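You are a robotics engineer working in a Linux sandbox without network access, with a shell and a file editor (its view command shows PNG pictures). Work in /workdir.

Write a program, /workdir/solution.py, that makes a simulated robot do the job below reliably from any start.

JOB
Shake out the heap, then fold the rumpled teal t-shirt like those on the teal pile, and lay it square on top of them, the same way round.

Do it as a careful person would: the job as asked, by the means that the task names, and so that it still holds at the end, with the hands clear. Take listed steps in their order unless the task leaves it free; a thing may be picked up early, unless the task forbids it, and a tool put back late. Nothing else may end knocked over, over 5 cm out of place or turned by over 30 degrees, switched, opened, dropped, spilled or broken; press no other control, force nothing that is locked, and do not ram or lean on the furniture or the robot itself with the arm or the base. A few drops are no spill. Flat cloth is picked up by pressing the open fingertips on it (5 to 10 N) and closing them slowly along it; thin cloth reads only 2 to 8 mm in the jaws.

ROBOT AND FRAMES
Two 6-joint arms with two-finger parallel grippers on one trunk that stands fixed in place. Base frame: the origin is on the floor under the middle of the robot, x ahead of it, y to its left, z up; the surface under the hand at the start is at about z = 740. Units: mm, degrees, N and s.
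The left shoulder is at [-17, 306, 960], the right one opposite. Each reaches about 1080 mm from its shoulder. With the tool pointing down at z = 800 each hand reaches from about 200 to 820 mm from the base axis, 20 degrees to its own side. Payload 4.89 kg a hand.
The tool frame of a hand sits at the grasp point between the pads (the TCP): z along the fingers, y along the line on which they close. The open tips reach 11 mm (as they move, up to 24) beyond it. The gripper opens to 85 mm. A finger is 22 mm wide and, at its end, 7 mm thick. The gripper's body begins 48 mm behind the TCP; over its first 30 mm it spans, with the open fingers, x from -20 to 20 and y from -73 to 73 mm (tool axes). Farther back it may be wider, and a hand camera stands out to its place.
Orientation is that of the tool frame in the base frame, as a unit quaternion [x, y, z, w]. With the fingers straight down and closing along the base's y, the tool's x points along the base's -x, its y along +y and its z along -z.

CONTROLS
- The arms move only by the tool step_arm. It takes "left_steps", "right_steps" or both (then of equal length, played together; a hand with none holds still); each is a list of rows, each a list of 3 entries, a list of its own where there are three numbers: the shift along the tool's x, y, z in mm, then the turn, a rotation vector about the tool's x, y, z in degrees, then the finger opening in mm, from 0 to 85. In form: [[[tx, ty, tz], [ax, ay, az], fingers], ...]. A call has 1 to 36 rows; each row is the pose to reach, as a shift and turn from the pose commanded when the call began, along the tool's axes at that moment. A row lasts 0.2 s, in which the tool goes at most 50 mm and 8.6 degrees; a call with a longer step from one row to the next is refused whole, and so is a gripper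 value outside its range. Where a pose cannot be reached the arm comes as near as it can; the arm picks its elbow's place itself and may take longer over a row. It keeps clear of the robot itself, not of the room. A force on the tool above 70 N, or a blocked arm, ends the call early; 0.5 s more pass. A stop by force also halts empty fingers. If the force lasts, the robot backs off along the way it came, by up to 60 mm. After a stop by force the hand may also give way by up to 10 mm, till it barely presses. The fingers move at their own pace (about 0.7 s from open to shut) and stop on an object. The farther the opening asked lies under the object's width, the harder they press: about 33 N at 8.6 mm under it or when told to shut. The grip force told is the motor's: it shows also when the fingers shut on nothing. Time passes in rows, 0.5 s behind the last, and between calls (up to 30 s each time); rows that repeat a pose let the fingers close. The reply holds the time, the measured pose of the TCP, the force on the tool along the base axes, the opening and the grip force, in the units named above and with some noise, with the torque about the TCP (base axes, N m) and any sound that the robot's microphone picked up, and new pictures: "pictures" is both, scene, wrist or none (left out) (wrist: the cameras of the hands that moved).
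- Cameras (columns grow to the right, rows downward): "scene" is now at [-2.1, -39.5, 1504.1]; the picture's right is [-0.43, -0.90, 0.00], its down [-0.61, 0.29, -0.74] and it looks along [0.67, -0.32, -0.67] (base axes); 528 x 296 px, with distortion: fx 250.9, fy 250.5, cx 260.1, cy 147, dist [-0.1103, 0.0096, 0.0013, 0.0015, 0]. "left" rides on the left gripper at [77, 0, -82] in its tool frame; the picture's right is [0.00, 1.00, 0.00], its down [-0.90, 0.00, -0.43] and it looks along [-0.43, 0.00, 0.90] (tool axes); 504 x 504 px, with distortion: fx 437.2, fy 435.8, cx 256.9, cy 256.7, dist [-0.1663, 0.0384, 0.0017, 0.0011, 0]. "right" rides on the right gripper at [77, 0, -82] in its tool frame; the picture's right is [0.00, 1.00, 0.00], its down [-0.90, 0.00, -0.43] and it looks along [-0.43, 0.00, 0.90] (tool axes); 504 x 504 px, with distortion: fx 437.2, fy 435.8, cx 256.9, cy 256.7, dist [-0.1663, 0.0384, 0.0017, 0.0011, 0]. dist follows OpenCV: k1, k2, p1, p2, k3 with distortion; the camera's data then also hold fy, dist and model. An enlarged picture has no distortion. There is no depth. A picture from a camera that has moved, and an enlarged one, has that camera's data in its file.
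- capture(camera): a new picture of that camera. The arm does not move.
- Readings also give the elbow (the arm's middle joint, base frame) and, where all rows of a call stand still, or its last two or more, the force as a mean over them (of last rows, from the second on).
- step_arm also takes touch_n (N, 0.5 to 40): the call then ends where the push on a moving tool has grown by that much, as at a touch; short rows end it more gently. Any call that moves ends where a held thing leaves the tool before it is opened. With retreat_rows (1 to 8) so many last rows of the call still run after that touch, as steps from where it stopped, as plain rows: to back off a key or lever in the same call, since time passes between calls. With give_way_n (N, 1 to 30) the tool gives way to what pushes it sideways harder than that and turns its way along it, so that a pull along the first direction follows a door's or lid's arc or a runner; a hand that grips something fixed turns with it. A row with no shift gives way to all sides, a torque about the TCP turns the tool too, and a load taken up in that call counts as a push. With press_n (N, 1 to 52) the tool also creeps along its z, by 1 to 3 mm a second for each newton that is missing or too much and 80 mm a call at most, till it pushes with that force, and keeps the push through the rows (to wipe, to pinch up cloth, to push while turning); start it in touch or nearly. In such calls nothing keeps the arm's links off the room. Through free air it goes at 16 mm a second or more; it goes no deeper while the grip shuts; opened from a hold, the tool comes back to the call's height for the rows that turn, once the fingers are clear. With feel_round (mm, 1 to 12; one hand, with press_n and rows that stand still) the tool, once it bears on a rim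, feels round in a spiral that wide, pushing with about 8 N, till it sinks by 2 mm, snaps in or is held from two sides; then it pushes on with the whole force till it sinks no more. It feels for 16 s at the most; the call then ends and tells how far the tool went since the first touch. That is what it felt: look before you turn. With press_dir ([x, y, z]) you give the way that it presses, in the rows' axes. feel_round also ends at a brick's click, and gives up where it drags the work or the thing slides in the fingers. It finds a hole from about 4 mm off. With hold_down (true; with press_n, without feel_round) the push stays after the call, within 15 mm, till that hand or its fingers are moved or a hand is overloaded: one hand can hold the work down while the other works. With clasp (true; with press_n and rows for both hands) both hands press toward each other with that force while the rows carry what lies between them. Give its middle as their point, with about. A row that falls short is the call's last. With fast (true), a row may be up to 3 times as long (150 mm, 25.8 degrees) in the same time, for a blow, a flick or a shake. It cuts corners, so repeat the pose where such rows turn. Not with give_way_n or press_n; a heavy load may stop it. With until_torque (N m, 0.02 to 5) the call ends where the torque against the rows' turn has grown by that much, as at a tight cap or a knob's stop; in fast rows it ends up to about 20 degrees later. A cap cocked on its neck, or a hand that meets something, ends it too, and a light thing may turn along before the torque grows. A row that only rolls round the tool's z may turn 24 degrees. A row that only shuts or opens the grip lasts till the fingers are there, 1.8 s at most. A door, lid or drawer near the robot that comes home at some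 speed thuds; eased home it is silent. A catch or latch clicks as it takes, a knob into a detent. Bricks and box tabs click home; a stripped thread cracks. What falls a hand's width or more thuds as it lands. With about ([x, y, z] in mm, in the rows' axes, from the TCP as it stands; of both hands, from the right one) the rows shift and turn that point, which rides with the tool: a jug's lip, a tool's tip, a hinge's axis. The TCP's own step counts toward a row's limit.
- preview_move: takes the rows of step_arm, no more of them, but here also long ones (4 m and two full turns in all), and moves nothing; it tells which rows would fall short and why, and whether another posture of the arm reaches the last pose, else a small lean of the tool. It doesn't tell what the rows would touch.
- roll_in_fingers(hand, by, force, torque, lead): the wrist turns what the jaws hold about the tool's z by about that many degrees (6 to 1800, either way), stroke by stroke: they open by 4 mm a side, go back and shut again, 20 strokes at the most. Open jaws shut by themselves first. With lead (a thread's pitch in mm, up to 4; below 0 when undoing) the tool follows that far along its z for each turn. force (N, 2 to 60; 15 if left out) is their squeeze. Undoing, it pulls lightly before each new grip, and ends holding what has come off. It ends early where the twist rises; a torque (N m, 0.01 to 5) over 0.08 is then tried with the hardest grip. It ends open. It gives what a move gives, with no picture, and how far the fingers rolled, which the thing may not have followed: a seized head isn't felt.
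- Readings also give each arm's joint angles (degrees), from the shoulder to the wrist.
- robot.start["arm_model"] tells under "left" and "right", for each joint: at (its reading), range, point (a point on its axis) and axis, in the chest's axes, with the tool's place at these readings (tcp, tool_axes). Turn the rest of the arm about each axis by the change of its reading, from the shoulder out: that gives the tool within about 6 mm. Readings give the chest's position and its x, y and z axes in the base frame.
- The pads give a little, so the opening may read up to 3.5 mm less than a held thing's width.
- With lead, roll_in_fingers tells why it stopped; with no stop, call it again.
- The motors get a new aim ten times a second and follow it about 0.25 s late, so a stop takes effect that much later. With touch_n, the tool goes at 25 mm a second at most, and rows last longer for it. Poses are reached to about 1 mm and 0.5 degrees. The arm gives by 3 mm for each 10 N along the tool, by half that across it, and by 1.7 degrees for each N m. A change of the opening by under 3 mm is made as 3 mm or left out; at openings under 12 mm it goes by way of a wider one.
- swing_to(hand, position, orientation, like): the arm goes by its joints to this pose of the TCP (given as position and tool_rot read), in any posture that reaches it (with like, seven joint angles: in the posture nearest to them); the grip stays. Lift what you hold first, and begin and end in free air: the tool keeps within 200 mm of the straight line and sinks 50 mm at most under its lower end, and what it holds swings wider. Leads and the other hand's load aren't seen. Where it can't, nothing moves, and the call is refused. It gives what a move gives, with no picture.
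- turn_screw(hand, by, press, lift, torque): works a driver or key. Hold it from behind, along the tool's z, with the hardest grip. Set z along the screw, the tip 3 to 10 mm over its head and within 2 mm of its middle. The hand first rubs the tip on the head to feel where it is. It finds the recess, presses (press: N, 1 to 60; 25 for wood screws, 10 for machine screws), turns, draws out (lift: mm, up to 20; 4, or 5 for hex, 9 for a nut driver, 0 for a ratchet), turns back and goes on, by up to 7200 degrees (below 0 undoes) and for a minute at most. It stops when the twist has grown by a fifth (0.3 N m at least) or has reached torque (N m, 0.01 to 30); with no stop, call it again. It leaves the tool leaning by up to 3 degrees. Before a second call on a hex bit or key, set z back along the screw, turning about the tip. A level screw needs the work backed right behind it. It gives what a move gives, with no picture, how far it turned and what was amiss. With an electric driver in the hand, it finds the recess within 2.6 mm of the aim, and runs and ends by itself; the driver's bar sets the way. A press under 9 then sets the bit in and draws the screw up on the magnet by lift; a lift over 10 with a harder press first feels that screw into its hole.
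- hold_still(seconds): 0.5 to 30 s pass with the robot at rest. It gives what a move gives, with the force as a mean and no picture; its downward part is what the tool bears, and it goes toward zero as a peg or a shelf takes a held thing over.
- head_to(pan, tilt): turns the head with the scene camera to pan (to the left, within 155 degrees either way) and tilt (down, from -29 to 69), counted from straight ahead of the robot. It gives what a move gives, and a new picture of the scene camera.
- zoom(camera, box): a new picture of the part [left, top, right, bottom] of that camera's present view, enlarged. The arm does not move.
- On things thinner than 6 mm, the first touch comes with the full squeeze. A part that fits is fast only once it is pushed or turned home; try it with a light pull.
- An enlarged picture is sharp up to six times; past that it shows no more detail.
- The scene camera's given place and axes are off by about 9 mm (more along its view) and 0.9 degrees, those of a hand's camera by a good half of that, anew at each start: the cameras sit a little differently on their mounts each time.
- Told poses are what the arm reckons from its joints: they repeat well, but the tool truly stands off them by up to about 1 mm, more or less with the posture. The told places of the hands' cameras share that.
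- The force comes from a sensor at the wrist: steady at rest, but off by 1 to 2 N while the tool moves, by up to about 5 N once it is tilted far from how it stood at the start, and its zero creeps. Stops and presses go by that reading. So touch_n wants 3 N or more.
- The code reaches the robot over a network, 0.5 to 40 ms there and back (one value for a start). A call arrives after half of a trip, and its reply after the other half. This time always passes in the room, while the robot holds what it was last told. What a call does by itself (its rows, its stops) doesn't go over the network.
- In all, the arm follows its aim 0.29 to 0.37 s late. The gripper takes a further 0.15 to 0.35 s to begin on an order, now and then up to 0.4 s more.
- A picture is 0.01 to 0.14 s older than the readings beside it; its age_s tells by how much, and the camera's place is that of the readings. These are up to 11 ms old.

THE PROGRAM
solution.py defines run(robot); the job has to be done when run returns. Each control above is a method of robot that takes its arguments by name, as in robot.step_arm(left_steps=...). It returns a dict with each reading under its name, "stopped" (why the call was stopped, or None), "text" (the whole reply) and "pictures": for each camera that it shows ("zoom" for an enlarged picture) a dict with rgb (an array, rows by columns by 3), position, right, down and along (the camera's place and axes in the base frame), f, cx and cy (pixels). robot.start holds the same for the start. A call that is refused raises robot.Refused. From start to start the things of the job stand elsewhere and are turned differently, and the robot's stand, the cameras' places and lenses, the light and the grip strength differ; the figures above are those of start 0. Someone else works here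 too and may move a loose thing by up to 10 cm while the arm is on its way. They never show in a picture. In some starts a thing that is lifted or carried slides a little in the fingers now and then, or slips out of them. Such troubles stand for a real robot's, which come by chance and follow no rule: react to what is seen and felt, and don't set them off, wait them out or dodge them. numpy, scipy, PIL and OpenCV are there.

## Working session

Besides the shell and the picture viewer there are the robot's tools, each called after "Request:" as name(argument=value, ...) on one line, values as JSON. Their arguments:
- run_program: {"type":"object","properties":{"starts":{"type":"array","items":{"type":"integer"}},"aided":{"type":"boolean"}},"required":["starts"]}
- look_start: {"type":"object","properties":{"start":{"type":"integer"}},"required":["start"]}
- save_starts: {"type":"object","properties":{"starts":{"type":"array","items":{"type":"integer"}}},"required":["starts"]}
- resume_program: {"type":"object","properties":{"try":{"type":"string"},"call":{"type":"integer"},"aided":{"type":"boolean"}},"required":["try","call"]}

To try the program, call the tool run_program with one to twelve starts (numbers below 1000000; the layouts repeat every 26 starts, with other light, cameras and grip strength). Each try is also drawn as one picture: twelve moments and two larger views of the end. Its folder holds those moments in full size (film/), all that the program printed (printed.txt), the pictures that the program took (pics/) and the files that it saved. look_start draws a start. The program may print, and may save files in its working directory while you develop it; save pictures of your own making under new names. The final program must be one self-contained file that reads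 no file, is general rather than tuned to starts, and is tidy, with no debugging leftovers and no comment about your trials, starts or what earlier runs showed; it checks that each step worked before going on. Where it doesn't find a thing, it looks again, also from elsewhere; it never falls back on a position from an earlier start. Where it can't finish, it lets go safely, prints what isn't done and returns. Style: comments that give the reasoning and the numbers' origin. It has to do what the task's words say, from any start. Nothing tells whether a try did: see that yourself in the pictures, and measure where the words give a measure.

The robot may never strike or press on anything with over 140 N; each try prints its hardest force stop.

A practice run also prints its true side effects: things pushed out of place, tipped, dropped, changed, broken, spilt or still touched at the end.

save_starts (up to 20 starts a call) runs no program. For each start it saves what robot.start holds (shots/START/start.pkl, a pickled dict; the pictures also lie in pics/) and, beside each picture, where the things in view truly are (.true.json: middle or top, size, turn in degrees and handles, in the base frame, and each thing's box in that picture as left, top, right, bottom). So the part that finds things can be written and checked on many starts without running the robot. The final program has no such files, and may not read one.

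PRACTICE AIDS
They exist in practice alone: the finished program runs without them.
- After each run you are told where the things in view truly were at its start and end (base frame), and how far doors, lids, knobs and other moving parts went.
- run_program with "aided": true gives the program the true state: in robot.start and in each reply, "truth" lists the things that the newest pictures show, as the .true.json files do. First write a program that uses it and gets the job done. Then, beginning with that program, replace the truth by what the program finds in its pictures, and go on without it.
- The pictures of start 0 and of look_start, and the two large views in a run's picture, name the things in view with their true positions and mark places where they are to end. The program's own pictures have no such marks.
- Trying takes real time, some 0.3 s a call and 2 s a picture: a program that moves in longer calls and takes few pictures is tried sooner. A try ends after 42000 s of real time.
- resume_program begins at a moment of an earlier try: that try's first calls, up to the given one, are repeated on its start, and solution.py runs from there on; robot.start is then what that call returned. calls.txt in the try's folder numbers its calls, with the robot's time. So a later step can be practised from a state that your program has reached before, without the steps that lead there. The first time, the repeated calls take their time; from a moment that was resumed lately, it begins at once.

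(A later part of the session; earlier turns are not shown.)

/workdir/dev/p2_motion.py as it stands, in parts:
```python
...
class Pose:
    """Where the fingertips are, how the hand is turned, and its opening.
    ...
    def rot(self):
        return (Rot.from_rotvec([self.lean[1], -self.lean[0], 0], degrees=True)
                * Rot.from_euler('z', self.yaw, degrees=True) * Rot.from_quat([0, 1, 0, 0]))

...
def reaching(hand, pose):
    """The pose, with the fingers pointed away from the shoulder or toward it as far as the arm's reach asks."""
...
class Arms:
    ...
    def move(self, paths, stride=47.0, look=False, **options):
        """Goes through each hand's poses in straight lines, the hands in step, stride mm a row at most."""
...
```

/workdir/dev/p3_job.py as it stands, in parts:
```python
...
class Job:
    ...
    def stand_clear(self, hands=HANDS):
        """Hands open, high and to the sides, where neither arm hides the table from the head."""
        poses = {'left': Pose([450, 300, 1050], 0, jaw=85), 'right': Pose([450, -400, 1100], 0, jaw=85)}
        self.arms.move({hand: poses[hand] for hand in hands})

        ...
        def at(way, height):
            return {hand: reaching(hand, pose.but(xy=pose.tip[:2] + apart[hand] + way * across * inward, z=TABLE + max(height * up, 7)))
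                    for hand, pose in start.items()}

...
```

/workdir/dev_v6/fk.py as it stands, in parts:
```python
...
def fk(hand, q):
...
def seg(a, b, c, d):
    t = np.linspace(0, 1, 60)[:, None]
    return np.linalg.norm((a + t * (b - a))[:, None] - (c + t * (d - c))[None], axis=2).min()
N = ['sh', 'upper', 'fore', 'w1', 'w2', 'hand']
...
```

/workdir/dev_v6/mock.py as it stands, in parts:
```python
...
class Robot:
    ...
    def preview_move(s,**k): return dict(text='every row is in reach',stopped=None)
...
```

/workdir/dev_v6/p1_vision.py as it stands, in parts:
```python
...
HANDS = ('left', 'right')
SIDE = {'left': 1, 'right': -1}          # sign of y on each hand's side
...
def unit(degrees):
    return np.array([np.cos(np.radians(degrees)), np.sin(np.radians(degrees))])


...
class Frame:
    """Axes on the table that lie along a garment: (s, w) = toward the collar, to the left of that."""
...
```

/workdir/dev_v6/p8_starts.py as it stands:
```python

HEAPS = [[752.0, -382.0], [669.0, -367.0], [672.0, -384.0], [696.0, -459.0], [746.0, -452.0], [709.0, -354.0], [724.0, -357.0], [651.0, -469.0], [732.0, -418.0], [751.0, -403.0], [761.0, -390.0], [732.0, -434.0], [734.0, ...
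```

```bash
cd /workdir; for d in runs/018_start*; do echo == $d; grep -v '^ *$' $d/printed.txt | cut -c1-150 | grep -E 'pile|SHORT|put_down|joints|draw|beyond|Error|force'; done; cat runs/018_start10/calls.txt | cut -c1-200
```

```text
== runs/018_start0
pile 7 [372.0, -327.0, -6.0] spread 54
   draw [[-1, 0, 0], [0, 0, 0]] lean [[-1, -5], [-9, 3]] 
   beyond [[0, 0, 0], [0, 0, 1]] lean [[-1, -5], [-15, 1]] 
   put_down ok
== runs/018_start1
pile 25 [393.0, -358.0, 17.0] spread 54
   draw [[0, 0, 0], [1, 0, 1]] lean [[1, -5], [-1, 5]] 
   beyond [[24, 7, -4], [24, 8, -3]] lean [[1, -5], [-3, 5]]  SHORT 
     joints [62.9, 46.1, 0.0, 71.7, 122.9, 89.1, -10.0] [-38.0, -20.3, 0.0, 153.8, 129.4, 87.0, -145.2]
   up [[23, 7, -55], [19, 6, -46]] lean [[1, -5], [-3, 5]]  SHORT 
     joints [63.0, 45.9, 0.0, 71.6, 122.6, 89.1, -9.9] [-39.0, -23.5, 0.0, 152.9, 124.8, 87.2, -146.1]
   put_down stopped in row 4 (left hand): the arm was blocked (arm near the other arm); the commanded pose is now the measured one
   take [[-8, 27, 77], [7, -25, 73]] lean [[1, -5], [-1, 5]]  SHORT 
     joints [61.7, 37.9, 0.0, 73.9, 116.7, 89.0, -11.3] [-39.5, -26.3, 0.0, 143.5, 113.1, 87.2, -146.7]
== runs/018_start10
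pile 32 [360, -330, 10] spread 54
   draw [[1, 0, 0], [0, 0, 0]] lean [[1, -5], [-9, 4]] 
   beyond [[28, 5, -9], [24, 4, -3]] lean [[1, -5], [-15, 4]]  SHORT 
     joints [63.3, 40.9, 0.0, 82.0, 127.7, 89.0, -16.5] [-31.0, -25.0, 0.0, 154.4, 119.9, 90.9, -130.9]
   up [[31, 9, -58], [15, 3, -32]] lean [[1, -5], [-15, 4]]  SHORT 
     joints [63.4, 40.9, 0.0, 80.8, 125.2, 90.5, -14.9] [-30.8, -28.6, 0.0, 151.2, 110.9, 92.3, -131.0]
   down [[7, 3, 3], [-9, -2, 26]] lean [[1, -5], [-9, 4]]  SHORT 
     joints [63.4, 40.7, 0.0, 81.1, 125.7, 90.4, -15.0] [-30.9, -28.6, 0.0, 151.4, 111.4, 92.2, -130.9]
   put_down an arm fell short
   take [[-9, 42, 112], [4, -26, 73]] lean [[1, -5], [-7, 4]]  SHORT 
     joints [61.5, 28.1, 0.0, 84.6, 118.1, 88.3, -19.4] [-36.6, -33.8, 0.0, 145.9, 104.6, 89.5, -136.6]
== runs/018_start11
pile 33 [385, -380, 17] spread 54
   draw [[1, 2, 0], [0, 0, 0]] lean [[1, -5], [-1, 5]] 
   beyond [[25, 8, -7], [23, 8, -6]] lean [[1, -5], [-3, 5]]  SHORT 
     joints [64.1, 48.5, 0.0, 67.5, 121.4, 89.4, -8.8] [-43.3, -20.9, 0.0, 154.6, 129.3, 87.6, -150.4]
   up [[25, 8, -61], [23, 7, -60]] lean [[1, -5], [-3, 5]]  SHORT 
     joints [64.1, 48.6, 0.0, 67.5, 121.4, 89.4, -8.8] [-43.3, -20.9, 0.0, 154.6, 129.4, 87.6, -150.4]
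   put_down stopped in row 4 (left hand): the arm was blocked (hand on the other arm); the commanded pose is now the measured one
   view [[-165, -480, -187], [-50, -110, -268]] lean [[0, 0], [5, -15]]  SHORT 
     joints [63.9, 48.2, 0.0, 67.9, 120.8, 89.3, -8.8] [-39.8, -25.6, 0.0, 152.4, 124.0, 88.0, -146.8]
   over [[3, -32, -103], [-13, 34, -66]] lean [[1, -5], [-1, 5]]  SHORT 
     joints [63.8, 47.1, 0.0, 68.4, 120.3, 89.3, -8.9] [-41.1, -26.9, 0.0, 148.9, 118.8, 88.2, -148.1]
== runs/018_start13
pile 12 [405.0, -360.0, -22.0] spread 54
   draw [[0, 0, 0], [0, -1, 0]] lean [[-2, -5], [-4, 4]] 
   beyond [[-1, 0, 0], [0, -1, 0]] lean [[-2, -5], [-8, 3]] 
   put_down ok
== runs/018_start2
pile 22 [419.0, -339.0, 18.0] spread 54
   draw [[0, 1, 0], [0, 0, -1]] lean [[2, -5], [-2, 5]] 
   beyond [[0, 0, 0], [0, 0, 0]] lean [[2, -5], [-2, 5]] 
   up [[0, 0, -30], [0, 1, -24]] lean [[2, -5], [-2, 5]]  SHORT 
     joints [62.6, 43.3, 0.0, 72.3, 120.6, 89.4, -9.6] [-35.4, -25.8, 0.0, 150.1, 120.3, 87.0, -143.3]
   put_down ok
== runs/018_start3
pile 26 [372, -367, 22] spread 54
   draw [[15, 6, 0], [7, 3, 0]] lean [[2, -5], [-2, 5]]  SHORT 
     joints [63.9, 45.9, 0.0, 73.8, 128.4, 89.3, -3.9] [-41.8, -20.0, 0.0, 153.6, 127.5, 87.0, -153.9]
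   beyond [[24, 10, -8], [30, 12, -6]] lean [[3, -8], [-6, 5]]  SHORT 
     joints [63.9, 46.2, 0.0, 73.6, 128.3, 89.5, -3.8] [-41.8, -19.9, 0.0, 153.6, 127.5, 87.0, -153.9]
   up [[24, 10, -62], [30, 12, -60]] lean [[3, -8], [-6, 5]]  SHORT 
     joints [63.9, 46.2, 0.0, 73.6, 128.4, 89.4, -3.8] [-41.8, -20.0, 0.0, 153.6, 127.5, 87.0, -153.9]
   down [[16, 7, -3], [7, 3, 0]] lean [[2, -5], [-2, 5]]  SHORT 
     joints [63.9, 46.2, 0.0, 73.6, 128.3, 89.4, -3.8] [-41.8, -19.9, 0.0, 153.6, 127.5, 87.0, -153.9]
   put_down stopped in row 4 (left hand): the arm was blocked (hand on the other arm); the commanded pose is now the measured one
   view [[-166, -475, -191], [-38, -121, -292]] lean [[0, 0], [6, -15]]  SHORT 
     joints [63.9, 46.4, 0.0, 73.5, 128.4, 89.6, -3.7] [-41.8, -20.0, 0.0, 153.6, 127.5, 87.0, -153.9]
   over [[21, -34, -115], [-15, 29, -92]] lean [[2, -5], [-2, 5]]  SHORT 
     joints [63.9, 46.2, 0.0, 73.6, 128.2, 89.7, -3.7] [-42.5, -22.9, 0.0, 151.2, 122.4, 87.0, -154.5]
== runs/018_start4
pile 27 [372, -367, -22] spread 54
   draw [[0, 0, 1], [0, 0, 0]] lean [[-2, -5], [-12, 2]] 
   beyond [[0, -1, 0], [0, 0, 0]] lean [[-2, -5], [-16, 1]] 
   put_down ok
== runs/018_start5
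pile 28 [372, -367, 0] spread 54
   draw [[0, 0, 0], [0, 0, 0]] lean [[0, -5], [-8, 5]] 
   beyond [[26, 0, -6], [25, 0, -5]] lean [[0, -5], [-14, 5]]  SHORT 
     joints [62.3, 43.7, 0.0, 76.4, 124.7, 87.6, -27.6] [-37.0, -24.5, 0.0, 154.8, 121.1, 90.8, -127.0]
   up [[26, -1, -60], [16, 0, -40]] lean [[0, -5], [-14, 5]]  SHORT 
     joints [62.3, 43.7, 0.0, 76.4, 124.7, 87.5, -27.6] [-37.0, -28.2, 0.0, 152.5, 113.4, 91.9, -126.8]
   put_down stopped in row 4 (left hand): the arm was blocked (arm near the other arm); the commanded pose is now the measured one
   take [[0, 26, 72], [0, -13, 37]] lean [[0, -5], [-6, 5]]  SHORT 
     joints [60.6, 36.3, 0.0, 77.3, 118.1, 87.6, -29.4] [-39.9, -30.4, 0.0, 150.6, 112.8, 89.4, -129.8]
== runs/018_start6
pile 29 [372, -242, 22] spread 54
   draw [[0, 0, 0], [0, 0, 0]] lean [[2, -5], [-2, 5]] 
   beyond [[1, 0, 0], [0, 0, 0]] lean [[2, -5], [-6, 3]] 
   put_down ok
== runs/018_start8
pile 30 [372, -300, 22] spread 54
   draw [[2, 0, 0], [1, 1, 0]] lean [[2, -5], [-2, 5]] 
   beyond [[25, 10, -6], [24, 10, -5]] lean [[2, -5], [-8, 4]]  SHORT 
     joints [62.8, 39.9, 0.0, 83.5, 128.3, 89.5, -5.1] [-28.2, -23.7, 0.0, 155.6, 127.9, 86.8, -140.2]
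   up [[23, 9, -59], [16, 7, -40]] lean [[2, -5], [-8, 4]]  SHORT 
     joints [62.9, 39.8, 0.0, 83.5, 128.2, 89.5, -5.0] [-28.6, -27.8, 0.0, 153.2, 120.0, 88.0, -140.6]
   put_down stopped in row 4 (left hand): the arm was blocked (arm near the other arm); the commanded pose is now the measured one
== runs/018_start9
pile 31 [458, -367, 22] spread 54
   draw [[1, 1, 0], [1, 1, 0]] lean [[2, -5], [-2, 5]] 
   beyond [[1, 0, 0], [1, 0, 0]] lean [[2, -5], [-2, 5]] 
   put_down ok
1 2.5 s step_arm
2 5.9 s step_arm
3 8.6 s step_arm
4 10.3 s step_arm
5 11.8 s step_arm
6 12.6 s step_arm
7 14.7 s step_arm
8 17.8 s step_arm
9 20.5 s step_arm
10 21.4 s step_arm
11 23.2 s step_arm
```

```bash
cd /workdir; cat > /tmp/blk.py <<'EOF'
import sys, glob, re, ast
sys.path.insert(0, '/workdir/dev')
from fk import *
def chain(h, q):
    P = fk(h, q); along = (P[6] - P[5]) / np.linalg.norm(P[6] - P[5])
    mid = P[6] - 242 * along
    return np.array([P[0], P[1], P[2], P[3], P[4], mid, P[6]])
for d in sorted(glob.glob('/workdir/runs/01[78]_*')):
    L = [l for l in open(d + '/printed.txt').read().split('\n') if l.strip()]
    for i, l in enumerate(L):
        if 'joints' in l and L[i - 1].split()[0] in ('beyond', 'draw', 'take', 'up'):
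            q = re.findall(r'\[[^\]]*\]', l); a, b = chain('left', ast.literal_eval(q[0])), chain('right', ast.literal_eval(q[1]))
            D = {('L' + N[i], 'R' + N[j]): seg(a[i], a[i + 1], b[j], b[j + 1]) for i in range(6) for j in range(6)}
            own = min(seg(b[3], b[4], b[1], b[2]), seg(b[4], b[5], b[1], b[2])); own2 = seg(b[5], b[6], b[0], b[1])
            print(d[-11:], L[i - 1].split()[0], ' '.join('%s-%s %d' % (*k, D[k]) for k in (('Lhand', 'Rsh'), ('Lw2', 'Rupper'), ('Lw1', 'Rupper'), ('Lhand', 'Rw2'), ('Lw2', 'Rw1'), ('Lhand', 'Rhand'))), 'Rw-Rupper %d Rhand-Rsh %d' % (own, own2), 'elbow', ast.literal_eval(q[1])[3])
EOF
python3 /tmp/blk.py; ls runs/018_start10 runs/018_start10/film; cat runs/018_start10/printed.txt | grep -v '^ *$' | cut -c1-200
```

```text
/017_start0 beyond Lhand-Rsh 169 Lw2-Rupper 204 Lw1-Rupper 208 Lhand-Rw2 89 Lw2-Rw1 95 Lhand-Rhand 108 Rw-Rupper 165 Rhand-Rsh 194 elbow 155.0
/017_start0 up Lhand-Rsh 168 Lw2-Rupper 210 Lw1-Rupper 214 Lhand-Rw2 87 Lw2-Rw1 91 Lhand-Rhand 108 Rw-Rupper 168 Rhand-Rsh 195 elbow 154.5
017_start10 beyond Lhand-Rsh 185 Lw2-Rupper 191 Lw1-Rupper 191 Lhand-Rw2 82 Lw2-Rw1 86 Lhand-Rhand 108 Rw-Rupper 174 Rhand-Rsh 242 elbow 153.6
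017_start10 up Lhand-Rsh 175 Lw2-Rupper 197 Lw1-Rupper 197 Lhand-Rw2 83 Lw2-Rw1 87 Lhand-Rhand 109 Rw-Rupper 191 Rhand-Rsh 232 elbow 150.7
/017_start3 beyond Lhand-Rsh 155 Lw2-Rupper 169 Lw1-Rupper 169 Lhand-Rw2 82 Lw2-Rw1 83 Lhand-Rhand 110 Rw-Rupper 163 Rhand-Rsh 219 elbow 155.3
/017_start3 up Lhand-Rsh 151 Lw2-Rupper 170 Lw1-Rupper 170 Lhand-Rw2 83 Lw2-Rw1 83 Lhand-Rhand 111 Rw-Rupper 176 Rhand-Rsh 215 elbow 153.3
/017_start4 beyond Lhand-Rsh 151 Lw2-Rupper 168 Lw1-Rupper 168 Lhand-Rw2 82 Lw2-Rw1 83 Lhand-Rhand 116 Rw-Rupper 163 Rhand-Rsh 219 elbow 155.4
/017_start4 up Lhand-Rsh 147 Lw2-Rupper 168 Lw1-Rupper 168 Lhand-Rw2 82 Lw2-Rw1 82 Lhand-Rhand 117 Rw-Rupper 177 Rhand-Rsh 217 elbow 153.1
/017_start5 beyond Lhand-Rsh 151 Lw2-Rupper 165 Lw1-Rupper 165 Lhand-Rw2 80 Lw2-Rw1 80 Lhand-Rhand 120 Rw-Rupper 162 Rhand-Rsh 228 elbow 155.6
/017_start5 up Lhand-Rsh 148 Lw2-Rupper 165 Lw1-Rupper 166 Lhand-Rw2 84 Lw2-Rw1 84 Lhand-Rhand 121 Rw-Rupper 173 Rhand-Rsh 222 elbow 153.7
/018_start1 beyond Lhand-Rsh 142 Lw2-Rupper 159 Lw1-Rupper 161 Lhand-Rw2 94 Lw2-Rw1 94 Lhand-Rhand 112 Rw-Rupper 173 Rhand-Rsh 227 elbow 153.8
/018_start1 up Lhand-Rsh 138 Lw2-Rupper 160 Lw1-Rupper 161 Lhand-Rw2 96 Lw2-Rw1 96 Lhand-Rhand 113 Rw-Rupper 178 Rhand-Rsh 221 elbow 152.9
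/018_start1 take Lhand-Rsh 143 Lw2-Rupper 208 Lw1-Rupper 209 Lhand-Rw2 137 Lw2-Rw1 138 Lhand-Rhand 167 Rw-Rupper 233 Rhand-Rsh 245 elbow 143.5
018_start10 beyond Lhand-Rsh 131 Lw2-Rupper 165 Lw1-Rupper 174 Lhand-Rw2 101 Lw2-Rw1 101 Lhand-Rhand 112 Rw-Rupper 169 Rhand-Rsh 199 elbow 154.4
018_start10 up Lhand-Rsh 133 Lw2-Rupper 168 Lw1-Rupper 175 Lhand-Rw2 104 Lw2-Rw1 104 Lhand-Rhand 116 Rw-Rupper 188 Rhand-Rsh 191 elbow 151.2
018_start10 take Lhand-Rsh 134 Lw2-Rupper 241 Lw1-Rupper 247 Lhand-Rw2 160 Lw2-Rw1 165 Lhand-Rhand 184 Rw-Rupper 219 Rhand-Rsh 198 elbow 145.9
018_start11 beyond Lhand-Rsh 126 Lw2-Rupper 140 Lw1-Rupper 141 Lhand-Rw2 86 Lw2-Rw1 86 Lhand-Rhand 112 Rw-Rupper 168 Rhand-Rsh 221 elbow 154.6
018_start11 up Lhand-Rsh 126 Lw2-Rupper 139 Lw1-Rupper 140 Lhand-Rw2 86 Lw2-Rw1 86 Lhand-Rhand 112 Rw-Rupper 168 Rhand-Rsh 221 elbow 154.6
/018_start2 up Lhand-Rsh 148 Lw2-Rupper 180 Lw1-Rupper 181 Lhand-Rw2 95 Lw2-Rw1 95 Lhand-Rhand 111 Rw-Rupper 195 Rhand-Rsh 227 elbow 150.1
/018_start3 draw Lhand-Rsh 121 Lw2-Rupper 142 Lw1-Rupper 146 Lhand-Rw2 106 Lw2-Rw1 106 Lhand-Rhand 115 Rw-Rupper 174 Rhand-Rsh 224 elbow 153.6
/018_start3 beyond Lhand-Rsh 122 Lw2-Rupper 141 Lw1-Rupper 145 Lhand-Rw2 105 Lw2-Rw1 105 Lhand-Rhand 115 Rw-Rupper 174 Rhand-Rsh 224 elbow 153.6
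/018_start3 up Lhand-Rsh 122 Lw2-Rupper 141 Lw1-Rupper 145 Lhand-Rw2 105 Lw2-Rw1 105 Lhand-Rhand 115 Rw-Rupper 174 Rhand-Rsh 224 elbow 153.6
/018_start5 beyond Lhand-Rsh 139 Lw2-Rupper 168 Lw1-Rupper 172 Lhand-Rw2 106 Lw2-Rw1 106 Lhand-Rhand 113 Rw-Rupper 166 Rhand-Rsh 199 elbow 154.8
/018_start5 up Lhand-Rsh 138 Lw2-Rupper 170 Lw1-Rupper 173 Lhand-Rw2 110 Lw2-Rw1 110 Lhand-Rhand 113 Rw-Rupper 181 Rhand-Rsh 191 elbow 152.5
/018_start5 take Lhand-Rsh 147 Lw2-Rupper 220 Lw1-Rupper 222 Lhand-Rw2 138 Lw2-Rw1 143 Lhand-Rhand 154 Rw-Rupper 192 Rhand-Rsh 200 elbow 150.6
/018_start8 beyond Lhand-Rsh 141 Lw2-Rupper 174 Lw1-Rupper 183 Lhand-Rw2 100 Lw2-Rw1 100 Lhand-Rhand 111 Rw-Rupper 161 Rhand-Rsh 211 elbow 155.6
/018_start8 up Lhand-Rsh 139 Lw2-Rupper 175 Lw1-Rupper 183 Lhand-Rw2 105 Lw2-Rw1 105 Lhand-Rhand 113 Rw-Rupper 176 Rhand-Rsh 206 elbow 153.2
runs/018_start10:
calls.txt
film
film.png
pics
printed.txt
solution.py

runs/018_start10/film:
00_0s.png
01_0s.png
02_6s.png
03_6s.png
04_12s.png
05_12s.png
06_18s.png
07_18s.png
08_23s.png
09_23s.png
10_23s.png
11_23s.png
pile 32 [360, -330, 10] spread 54
   start [[-1, 0, -1], [0, 0, 0]] lean [[2, -12], [-2, 12]] 
   draw [[1, 0, 0], [0, 0, 0]] lean [[1, -5], [-9, 4]] 
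   beyond [[28, 5, -9], [24, 4, -3]] lean [[1, -5], [-15, 4]]  SHORT 
     joints [63.3, 40.9, 0.0, 82.0, 127.7, 89.0, -16.5] [-31.0, -25.0, 0.0, 154.4, 119.9, 90.9, -130.9]
   up [[31, 9, -58], [15, 3, -32]] lean [[1, -5], [-15, 4]]  SHORT 
     joints [63.4, 40.9, 0.0, 80.8, 125.2, 90.5, -14.9] [-30.8, -28.6, 0.0, 151.2, 110.9, 92.3, -131.0]
   down [[7, 3, 3], [-9, -2, 26]] lean [[1, -5], [-9, 4]]  SHORT 
     joints [63.4, 40.7, 0.0, 81.1, 125.7, 90.4, -15.0] [-30.9, -28.6, 0.0, 151.4, 111.4, 92.2, -130.9]
   put_down an arm fell short
   view [[2, -1, 0], [0, 0, 0]] lean [[0, 0], [3, -16]] 
   over [[-3, 3, 5], [-1, 0, 0]] lean [[1, -5], [-5, 5]] 
   take [[-9, 42, 112], [4, -26, 73]] lean [[1, -5], [-7, 4]]  SHORT 
     joints [61.5, 28.1, 0.0, 84.6, 118.1, 88.3, -19.4] [-36.6, -33.8, 0.0, 145.9, 104.6, 89.5, -136.6]
   lift [[0, 1, 0], [0, -1, 0]] lean [[1, -5], [-1, 5]] 
```

View /workdir/runs/018_start1/film.png

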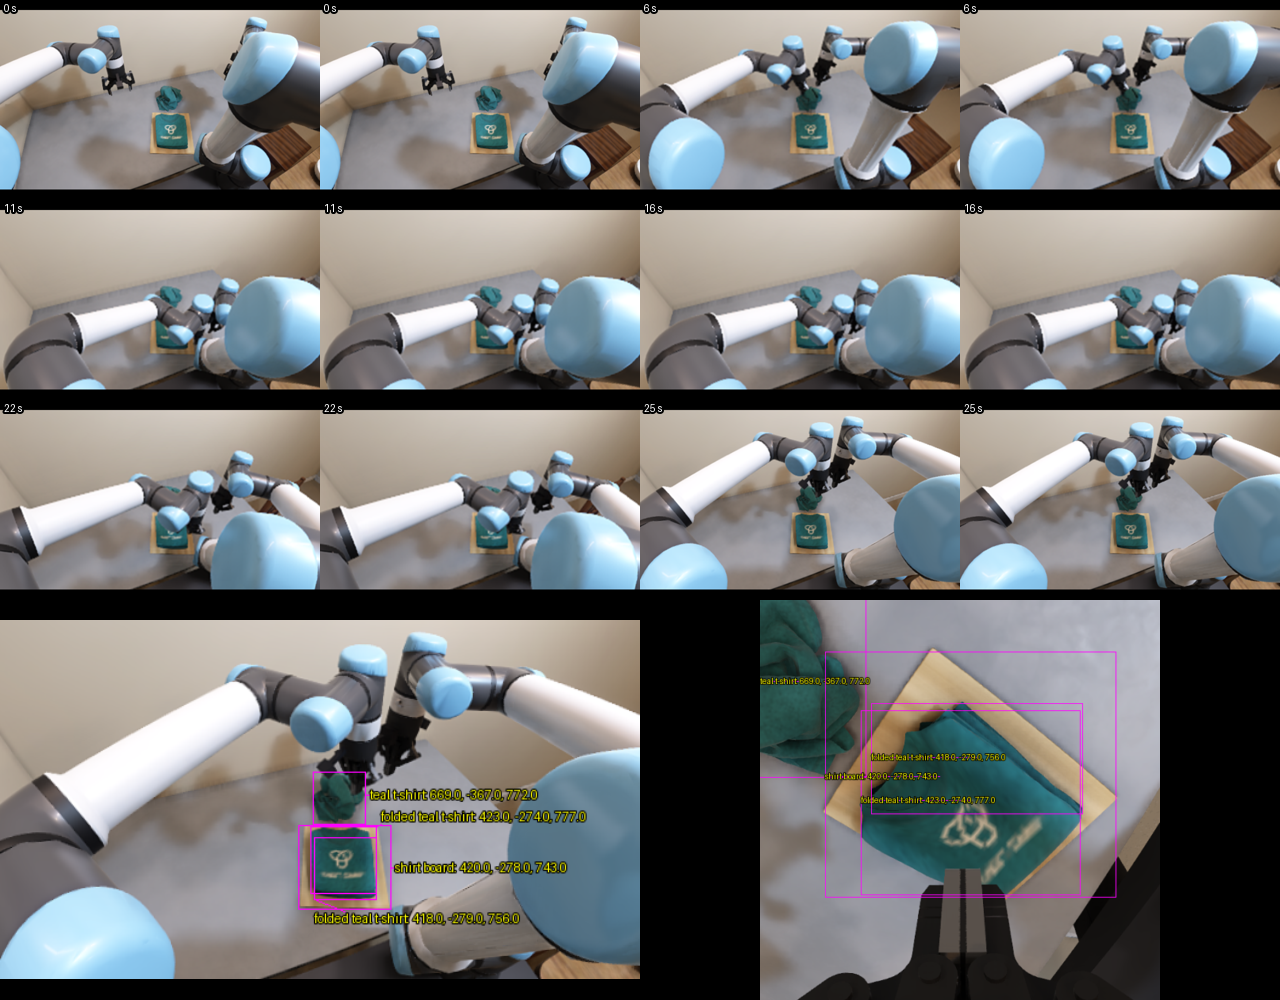

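```bash
cd /workdir; cat > dev/p9_grid.py <<'EOF'

def run(robot):
    for t in robot.start['truth']:
        if t['name'] == 'teal t-shirt':
            k = int(np.argmin(np.linalg.norm(np.array(HEAPS) - t['centre'][:2], axis=1)))
    yaw, toe, z = [(a, b, c) for a in (-22, 0, 22) for b in (0, 5) for c in (810, 875)][k]
    print('yaw', yaw, 'toe', toe, 'z', z)
    job = Job(robot); arms = job.arms
    job.stand_clear()
    def pair(c, spread, lean, z):
        f = Frame(c, unit(yaw))
        return {h: reaching(h, Pose([*f.at(0, SIDE[h] * spread), z], yaw - 90 * SIDE[h], -SIDE[h] * toe * f.across - lean * f.along, 30)) for h in HANDS}
    arms.move(pair((480, -330), 70, 0, 950))
    def ok(stages):
        call = {}
        for h in HANDS:
            back, tcp = arms.pose[h].rot().inv(), arms.pose[h].tcp()
            call[h + '_steps'] = [[back.apply(q[h].tcp() - tcp).tolist(), (back * q[h].rot()).as_rotvec(degrees=True).tolist(), 30.0] for q in stages]
        return 'every row is in reach' in robot.preview_move(**call)['text']
    xs = (220, 240, 260, 280, 300, 320, 340)
    print('y\\x', xs)
    for y in (-420, -380, -340, -300, -260):
        row = []
        for x in xs:
            for lean in range(0, 45, 4):
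                if ok([pair(np.array((x, y)) + 120 * unit(yaw), 54, lean, z + 40), pair((x, y), 54, lean, z)]): break
            row.append(lean)
        print(y, row)
    for _ in range(40): print(' ' * 100)
EOF
cat dev/p1_vision.py dev/p2_motion.py dev/p3_job.py dev/p8_starts.py dev/p9_grid.py > solution.py; python3 -m py_compile solution.py
```

```text
(no output)
```

Request:
run_program(starts=[0,1,2,3,4,5,6,7,8,9,10,11], aided=true)

```text
start 0: the program ran to its end; ended at 8 s after 95 calls; force stops 0; side effects: none; picture: runs/019_start0/film.png
truly, at the start (base frame, mm): teal t-shirt middle [752.0, -382.0, 772.0], its own corners (two of the hem, then the upper outer ends) [[673.0, -377.0, 741.0], [746.0, -378.0, 741.0], [789.0, -486.0, 741.0], [707.0, -299.0, 741.0]], the middle of its top edge [833.0, -415.0, 745.0], 20% lying open; folded teal t-shirt middle [401.0, -273.0, 777.0], turned -85.0 degrees; folded teal t-shirt middle [403.0, -279.0, 756.0], turned -88.0 degrees; shirt board middle [401.0, -278.0, 743.0], turned -87.0 degrees
truly, at the end (base frame, mm): teal t-shirt middle [752.0, -382.0, 772.0], its own corners (two of the hem, then the upper outer ends) [[673.0, -377.0, 741.0], [746.0, -378.0, 741.0], [789.0, -486.0, 741.0], [707.0, -299.0, 741.0]], the middle of its top edge [833.0, -415.0, 745.0], 20% lying open; folded teal t-shirt middle [401.0, -273.0, 777.0], turned -85.0 degrees; folded teal t-shirt middle [403.0, -279.0, 756.0], turned -88.0 degrees; shirt board middle [401.0, -278.0, 743.0], turned -87.0 degrees

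start 1: the program ran to its end; ended at 10 s after 110 calls; force stops 0; side effects: none; picture: runs/019_start1/film.png
truly, at the start (base frame, mm): teal t-shirt middle [669.0, -367.0, 772.0], its own corners (two of the hem, then the upper outer ends) [[590.0, -372.0, 741.0], [662.0, -363.0, 741.0], [719.0, -465.0, 741.0], [613.0, -290.0, 741.0]], the middle of its top edge [753.0, -389.0, 745.0], 21% lying open; folded teal t-shirt middle [423.0, -274.0, 777.0], turned -110.0 degrees; folded teal t-shirt middle [418.0, -279.0, 756.0], turned -113.0 degrees; shirt board middle [420.0, -278.0, 743.0], turned -111.0 degrees
truly, at the end (base frame, mm): teal t-shirt middle [669.0, -367.0, 772.0], its own corners (two of the hem, then the upper outer ends) [[590.0, -372.0, 741.0], [662.0, -363.0, 741.0], [719.0, -465.0, 741.0], [613.0, -290.0, 741.0]], the middle of its top edge [753.0, -389.0, 745.0], 21% lying open; folded teal t-shirt middle [423.0, -274.0, 777.0], turned -110.0 degrees; folded teal t-shirt middle [418.0, -279.0, 756.0], turned -113.0 degrees; shirt board middle [420.0, -278.0, 743.0], turned -111.0 degrees

start 2: the program ran to its end; ended at 7 s after 76 calls; force stops 0; side effects: none; picture: runs/019_start2/film.png
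truly, at the start (base frame, mm): teal t-shirt middle [672.0, -384.0, 772.0], its own corners (two of the hem, then the upper outer ends) [[593.0, -375.0, 741.0], [665.0, -380.0, 741.0], [703.0, -490.0, 741.0], [631.0, -299.0, 741.0]], the middle of its top edge [750.0, -422.0, 745.0], 21% lying open; folded teal t-shirt middle [413.0, -309.0, 777.0], turned -83.0 degrees; folded teal t-shirt middle [415.0, -313.0, 756.0], turned -86.0 degrees; shirt board middle [412.0, -314.0, 743.0], turned -85.0 degrees
truly, at the end (base frame, mm): teal t-shirt middle [672.0, -384.0, 772.0], its own corners (two of the hem, then the upper outer ends) [[593.0, -375.0, 741.0], [665.0, -380.0, 741.0], [703.0, -490.0, 741.0], [631.0, -299.0, 741.0]], the middle of its top edge [750.0, -422.0, 745.0], 21% lying open; folded teal t-shirt middle [413.0, -309.0, 777.0], turned -83.0 degrees; folded teal t-shirt middle [415.0, -313.0, 756.0], turned -86.0 degrees; shirt board middle [412.0, -314.0, 743.0], turned -85.0 degrees

start 3: the program ran to its end; ended at 7 s after 92 calls; force stops 0; side effects: none; picture: runs/019_start3/film.png
truly, at the start (base frame, mm): teal t-shirt middle [696.0, -459.0, 772.0], its own corners (two of the hem, then the upper outer ends) [[621.0, -433.0, 741.0], [691.0, -453.0, 741.0], [705.0, -569.0, 741.0], [674.0, -367.0, 741.0]], the middle of its top edge [765.0, -511.0, 745.0], 21% lying open; folded teal t-shirt middle [427.0, -343.0, 777.0], turned -87.0 degrees; folded teal t-shirt middle [428.0, -350.0, 756.0], turned -90.0 degrees; shirt board middle [426.0, -348.0, 743.0], turned -88.0 degrees
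truly, at the end (base frame, mm): teal t-shirt middle [696.0, -459.0, 772.0], its own corners (two of the hem, then the upper outer ends) [[621.0, -433.0, 741.0], [691.0, -453.0, 741.0], [705.0, -569.0, 741.0], [674.0, -367.0, 741.0]], the middle of its top edge [765.0, -511.0, 745.0], 21% lying open; folded teal t-shirt middle [427.0, -343.0, 777.0], turned -87.0 degrees; folded teal t-shirt middle [428.0, -350.0, 756.0], turned -90.0 degrees; shirt board middle [426.0, -348.0, 743.0], turned -88.0 degrees

start 4: the program ran to its end; ended at 8 s after 88 calls; force stops 0; side effects: none; picture: runs/019_start4/film.png
truly, at the start (base frame, mm): teal t-shirt middle [746.0, -452.0, 772.0], its own corners (two of the hem, then the upper outer ends) [[672.0, -424.0, 741.0], [742.0, -446.0, 741.0], [752.0, -562.0, 741.0], [727.0, -359.0, 741.0]], the middle of its top edge [814.0, -506.0, 745.0], 21% lying open; folded teal t-shirt middle [397.0, -330.0, 777.0], turned -90.0 degrees; folded teal t-shirt middle [396.0, -340.0, 756.0], turned -93.0 degrees; shirt board middle [396.0, -335.0, 743.0], turned -92.0 degrees
truly, at the end (base frame, mm): teal t-shirt middle [746.0, -452.0, 772.0], its own corners (two of the hem, then the upper outer ends) [[672.0, -424.0, 741.0], [742.0, -446.0, 741.0], [752.0, -562.0, 741.0], [727.0, -359.0, 741.0]], the middle of its top edge [814.0, -506.0, 745.0], 21% lying open; folded teal t-shirt middle [397.0, -330.0, 777.0], turned -90.0 degrees; folded teal t-shirt middle [396.0, -340.0, 756.0], turned -93.0 degrees; shirt board middle [396.0, -335.0, 743.0], turned -92.0 degrees

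start 5: the program ran to its end; ended at 7 s after 100 calls; force stops 0; side effects: none; picture: runs/019_start5/film.png
truly, at the start (base frame, mm): teal t-shirt middle [709.0, -354.0, 772.0], its own corners (two of the hem, then the upper outer ends) [[635.0, -382.0, 741.0], [702.0, -353.0, 741.0], [785.0, -434.0, 741.0], [634.0, -297.0, 741.0]], the middle of its top edge [796.0, -352.0, 745.0], 20% lying open; folded teal t-shirt middle [417.0, -354.0, 777.0], turned -100.0 degrees; folded teal t-shirt middle [414.0, -366.0, 756.0], turned -103.0 degrees; shirt board middle [415.0, -358.0, 743.0], turned -101.0 degrees
truly, at the end (base frame, mm): teal t-shirt middle [709.0, -354.0, 772.0], its own corners (two of the hem, then the upper outer ends) [[635.0, -382.0, 741.0], [702.0, -353.0, 741.0], [785.0, -434.0, 741.0], [634.0, -297.0, 741.0]], the middle of its top edge [796.0, -352.0, 745.0], 20% lying open; folded teal t-shirt middle [417.0, -354.0, 777.0], turned -100.0 degrees; folded teal t-shirt middle [414.0, -366.0, 756.0], turned -103.0 degrees; shirt board middle [415.0, -358.0, 743.0], turned -101.0 degrees

start 6: the program ran to its end; ended at 8 s after 90 calls; force stops 0; side effects: none; picture: runs/019_start6/film.png
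truly, at the start (base frame, mm): teal t-shirt middle [724.0, -357.0, 772.0], its own corners (two of the hem, then the upper outer ends) [[645.0, -345.0, 741.0], [718.0, -352.0, 741.0], [752.0, -463.0, 741.0], [686.0, -270.0, 741.0]], the middle of its top edge [801.0, -396.0, 745.0], 21% lying open; folded teal t-shirt middle [417.0, -271.0, 777.0], turned -68.0 degrees; folded teal t-shirt middle [420.0, -278.0, 756.0], turned -71.0 degrees; shirt board middle [418.0, -276.0, 743.0], turned -70.0 degrees
truly, at the end (base frame, mm): teal t-shirt middle [724.0, -357.0, 772.0], its own corners (two of the hem, then the upper outer ends) [[645.0, -345.0, 741.0], [718.0, -352.0, 741.0], [752.0, -463.0, 741.0], [686.0, -270.0, 741.0]], the middle of its top edge [801.0, -396.0, 745.0], 21% lying open; folded teal t-shirt middle [417.0, -271.0, 777.0], turned -68.0 degrees; folded teal t-shirt middle [420.0, -278.0, 756.0], turned -71.0 degrees; shirt board middle [418.0, -276.0, 743.0], turned -70.0 degrees

start 7: the program ran to its end; ended at 9 s after 95 calls; force stops 0; side effects: none; picture: runs/019_start7/film.png
truly, at the start (base frame, mm): teal t-shirt middle [651.0, -469.0, 772.0], its own corners (two of the hem, then the upper outer ends) [[572.0, -476.0, 741.0], [644.0, -465.0, 741.0], [703.0, -565.0, 741.0], [593.0, -394.0, 741.0]], the middle of its top edge [735.0, -488.0, 745.0], 21% lying open; folded teal t-shirt middle [372.0, -327.0, 777.0], turned -96.0 degrees; folded teal t-shirt middle [370.0, -341.0, 756.0], turned -99.0 degrees; shirt board middle [370.0, -332.0, 743.0], turned -97.0 degrees
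truly, at the end (base frame, mm): teal t-shirt middle [651.0, -469.0, 772.0], its own corners (two of the hem, then the upper outer ends) [[572.0, -476.0, 741.0], [644.0, -465.0, 741.0], [703.0, -565.0, 741.0], [593.0, -394.0, 741.0]], the middle of its top edge [735.0, -488.0, 745.0], 21% lying open; folded teal t-shirt middle [372.0, -327.0, 777.0], turned -96.0 degrees; folded teal t-shirt middle [370.0, -341.0, 756.0], turned -99.0 degrees; shirt board middle [370.0, -332.0, 743.0], turned -97.0 degrees

start 8: the program ran to its end; ended at 11 s after 134 calls; force stops 0; side effects: none; picture: runs/019_start8/film.png
truly, at the start (base frame, mm): teal t-shirt middle [732.0, -418.0, 772.0], its own corners (two of the hem, then the upper outer ends) [[653.0, -407.0, 741.0], [726.0, -413.0, 741.0], [762.0, -524.0, 741.0], [692.0, -332.0, 741.0]], the middle of its top edge [810.0, -456.0, 745.0], 21% lying open; folded teal t-shirt middle [403.0, -367.0, 777.0], turned -104.0 degrees; folded teal t-shirt middle [399.0, -377.0, 756.0], turned -107.0 degrees; shirt board middle [401.0, -372.0, 743.0], turned -105.0 degrees
truly, at the end (base frame, mm): teal t-shirt middle [732.0, -418.0, 772.0], its own corners (two of the hem, then the upper outer ends) [[653.0, -407.0, 741.0], [726.0, -413.0, 741.0], [762.0, -524.0, 741.0], [692.0, -332.0, 741.0]], the middle of its top edge [810.0, -456.0, 745.0], 21% lying open; folded teal t-shirt middle [403.0, -367.0, 777.0], turned -104.0 degrees; folded teal t-shirt middle [399.0, -377.0, 756.0], turned -107.0 degrees; shirt board middle [401.0, -372.0, 743.0], turned -105.0 degrees

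start 9: the program ran to its end; ended at 8 s after 144 calls; force stops 0; side effects: none; picture: runs/019_start9/film.png
truly, at the start (base frame, mm): teal t-shirt middle [751.0, -403.0, 772.0], its own corners (two of the hem, then the upper outer ends) [[674.0, -386.0, 741.0], [746.0, -398.0, 741.0], [772.0, -511.0, 741.0], [719.0, -314.0, 741.0]], the middle of its top edge [826.0, -448.0, 745.0], 21% lying open; folded teal t-shirt middle [412.0, -303.0, 777.0], turned -98.0 degrees; folded teal t-shirt middle [410.0, -317.0, 756.0], turned -100.0 degrees; shirt board middle [411.0, -308.0, 743.0], turned -99.0 degrees
truly, at the end (base frame, mm): teal t-shirt middle [751.0, -403.0, 772.0], its own corners (two of the hem, then the upper outer ends) [[674.0, -386.0, 741.0], [746.0, -398.0, 741.0], [772.0, -511.0, 741.0], [719.0, -314.0, 741.0]], the middle of its top edge [826.0, -448.0, 745.0], 21% lying open; folded teal t-shirt middle [412.0, -303.0, 777.0], turned -98.0 degrees; folded teal t-shirt middle [410.0, -317.0, 756.0], turned -100.0 degrees; shirt board middle [411.0, -308.0, 743.0], turned -99.0 degrees

start 10: the program ran to its end; ended at 9 s after 92 calls; force stops 0; side effects: none; picture: runs/019_start10/film.png
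truly, at the start (base frame, mm): teal t-shirt middle [761.0, -390.0, 772.0], its own corners (two of the hem, then the upper outer ends) [[682.0, -396.0, 741.0], [754.0, -386.0, 741.0], [813.0, -487.0, 741.0], [704.0, -314.0, 741.0]], the middle of its top edge [845.0, -410.0, 745.0], 21% lying open; folded teal t-shirt middle [431.0, -284.0, 777.0], turned -84.0 degrees; folded teal t-shirt middle [433.0, -289.0, 756.0], turned -87.0 degrees; shirt board middle [431.0, -289.0, 743.0], turned -86.0 degrees
truly, at the end (base frame, mm): teal t-shirt middle [761.0, -390.0, 772.0], its own corners (two of the hem, then the upper outer ends) [[682.0, -396.0, 741.0], [754.0, -386.0, 741.0], [813.0, -487.0, 741.0], [704.0, -314.0, 741.0]], the middle of its top edge [845.0, -410.0, 745.0], 21% lying open; folded teal t-shirt middle [431.0, -284.0, 777.0], turned -84.0 degrees; folded teal t-shirt middle [433.0, -289.0, 756.0], turned -87.0 degrees; shirt board middle [431.0, -289.0, 743.0], turned -86.0 degrees

start 11: the program ran to its end; ended at 8 s after 106 calls; force stops 0; side effects: none; picture: runs/019_start11/film.png
truly, at the start (base frame, mm): teal t-shirt middle [732.0, -434.0, 772.0], its own corners (two of the hem, then the upper outer ends) [[653.0, -427.0, 741.0], [726.0, -430.0, 741.0], [767.0, -539.0, 741.0], [689.0, -350.0, 741.0]], the middle of its top edge [812.0, -469.0, 745.0], 21% lying open; folded teal t-shirt middle [436.0, -293.0, 777.0], turned -84.0 degrees; folded teal t-shirt middle [438.0, -298.0, 756.0], turned -87.0 degrees; shirt board middle [435.0, -298.0, 743.0], turned -86.0 degrees
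truly, at the end (base frame, mm): teal t-shirt middle [732.0, -434.0, 772.0], its own corners (two of the hem, then the upper outer ends) [[653.0, -427.0, 741.0], [726.0, -430.0, 741.0], [767.0, -539.0, 741.0], [689.0, -350.0, 741.0]], the middle of its top edge [812.0, -469.0, 745.0], 21% lying open; folded teal t-shirt middle [436.0, -293.0, 777.0], turned -84.0 degrees; folded teal t-shirt middle [438.0, -298.0, 756.0], turned -87.0 degrees; shirt board middle [435.0, -298.0, 743.0], turned -86.0 degrees
```

```bash
cd /workdir; for k in 0 1 2 3 4 5 6 7 8 9 10 11; do grep -v '^ *$' runs/019_start$k/printed.txt | cut -c1-150 > /tmp/g$k; done; paste /tmp/g0 /tmp/g1 /tmp/g2 /tmp/g3 | column -t -s$'\t';  paste /tmp/g4 /tmp/g5 /tmp/g6 /tmp/g7 | column -t -s$'\t';  paste /tmp/g8 /tmp/g9 /tmp/g10 /tmp/g11 | column -t -s$'\t'
```

```text
bash: column: command not found
bash: column: command not found
bash: column: command not found
```

```bash
cd /workdir; for a in "0 1 2 3" "4 5 6 7" "8 9 10 11"; do set -- $a; paste /tmp/g$1 /tmp/g$2 /tmp/g$3 /tmp/g$4 | expand -t 42; done
```

```text
yaw -22 toe 0 z 810                       yaw -22 toe 0 z 875                       yaw -22 toe 5 z 810                       yaw -22 toe 5 z 875
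y\x (220, 240, 260, 280, 300, 320, 340)   y\x (220, 240, 260, 280, 300, 320, 340)   y\x (220, 240, 260, 280, 300, 320, 340)   y\x (220, 240, 260, 280, 300, 320, 340)
-420 [32, 20, 12, 4, 0, 0, 0]             -420 [44, 28, 8, 4, 0, 0, 0]              -420 [32, 28, 16, 0, 0, 0, 0]             -420 [44, 32, 20, 0, 0, 0, 0]
-380 [32, 12, 0, 4, 0, 0, 0]              -380 [40, 16, 8, 4, 0, 0, 0]              -380 [36, 24, 0, 0, 0, 0, 0]              -380 [44, 28, 12, 0, 0, 0, 0]
-340 [12, 12, 8, 0, 0, 0, 0]              -340 [32, 16, 8, 0, 0, 0, 0]              -340 [20, 0, 0, 0, 0, 0, 0]               -340 [40, 0, 0, 0, 0, 0, 0]
-300 [20, 16, 8, 0, 0, 0, 0]              -300 [20, 16, 8, 0, 0, 0, 0]              -300 [0, 0, 0, 0, 0, 0, 0]                -300 [0, 0, 0, 0, 0, 0, 0]
-260 [20, 12, 8, 0, 0, 0, 0]              -260 [20, 12, 8, 0, 0, 0, 0]              -260 [0, 0, 0, 0, 0, 0, 0]                -260 [0, 0, 0, 0, 0, 0, 0]
yaw 0 toe 0 z 810                         yaw 0 toe 0 z 875                         yaw 0 toe 5 z 810                         yaw 0 toe 5 z 875
y\x (220, 240, 260, 280, 300, 320, 340)   y\x (220, 240, 260, 280, 300, 320, 340)   y\x (220, 240, 260, 280, 300, 320, 340)   y\x (220, 240, 260, 280, 300, 320, 340)
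-420 [32, 20, 16, 8, 4, 0, 0]             -420 [36, 28, 16, 8, 4, 0, 0]             -420 [36, 28, 20, 12, 0, 0, 0]            -420 [36, 32, 16, 8, 0, 0, 0]
-380 [32, 24, 12, 4, 0, 0, 0]             -380 [36, 24, 16, 4, 0, 0, 0]             -380 [28, 20, 16, 4, 0, 0, 0]             -380 [40, 0, 16, 8, 0, 0, 0]
-340 [24, 12, 4, 0, 0, 0, 0]              -340 [28, 16, 8, 4, 0, 0, 0]              -340 [28, 16, 4, 0, 0, 0, 0]              -340 [32, 20, 12, 0, 0, 0, 0]
-300 [0, 4, 0, 0, 0, 0, 0]                -300 [12, 4, 0, 0, 0, 0, 0]               -300 [0, 0, 0, 0, 0, 0, 0]                -300 [12, 0, 0, 0, 0, 0, 0]
-260 [8, 0, 0, 0, 0, 0, 0]                -260 [8, 0, 0, 0, 0, 0, 0]                -260 [0, 0, 0, 0, 0, 0, 0]                -260 [0, 0, 0, 0, 0, 0, 0]
yaw 22 toe 0 z 810                        yaw 22 toe 0 z 875                        yaw 22 toe 5 z 810                        yaw 22 toe 5 z 875
y\x (220, 240, 260, 280, 300, 320, 340)   y\x (220, 240, 260, 280, 300, 320, 340)   y\x (220, 240, 260, 280, 300, 320, 340)   y\x (220, 240, 260, 280, 300, 320, 340)
-420 [32, 32, 28, 28, 24, 20, 20]         -420 [32, 32, 28, 28, 24, 24, 20]         -420 [16, 8, 16, 8, 8, 4, 0]              -420 [16, 8, 20, 12, 8, 4, 0]
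-380 [24, 20, 20, 16, 16, 12, 12]         -380 [32, 24, 20, 16, 16, 12, 12]         -380 [32, 24, 16, 8, 0, 0, 0]             -380 [32, 28, 20, 12, 0, 0, 0]
-340 [20, 12, 8, 8, 4, 4, 0]              -340 [28, 20, 12, 8, 4, 4, 0]             -340 [24, 16, 8, 4, 0, 0, 0]              -340 [32, 24, 16, 8, 0, 0, 0]
-300 [12, 8, 4, 0, 0, 0, 0]               -300 [16, 8, 4, 0, 0, 0, 0]               -300 [20, 8, 0, 0, 0, 0, 0]               -300 [20, 12, 4, 0, 0, 0, 0]
-260 [4, 0, 0, 0, 0, 0, 0]                -260 [4, 0, 0, 0, 0, 0, 0]                -260 [0, 0, 0, 0, 0, 0, 0]                -260 [0, 0, 0, 0, 0, 0, 0]
```

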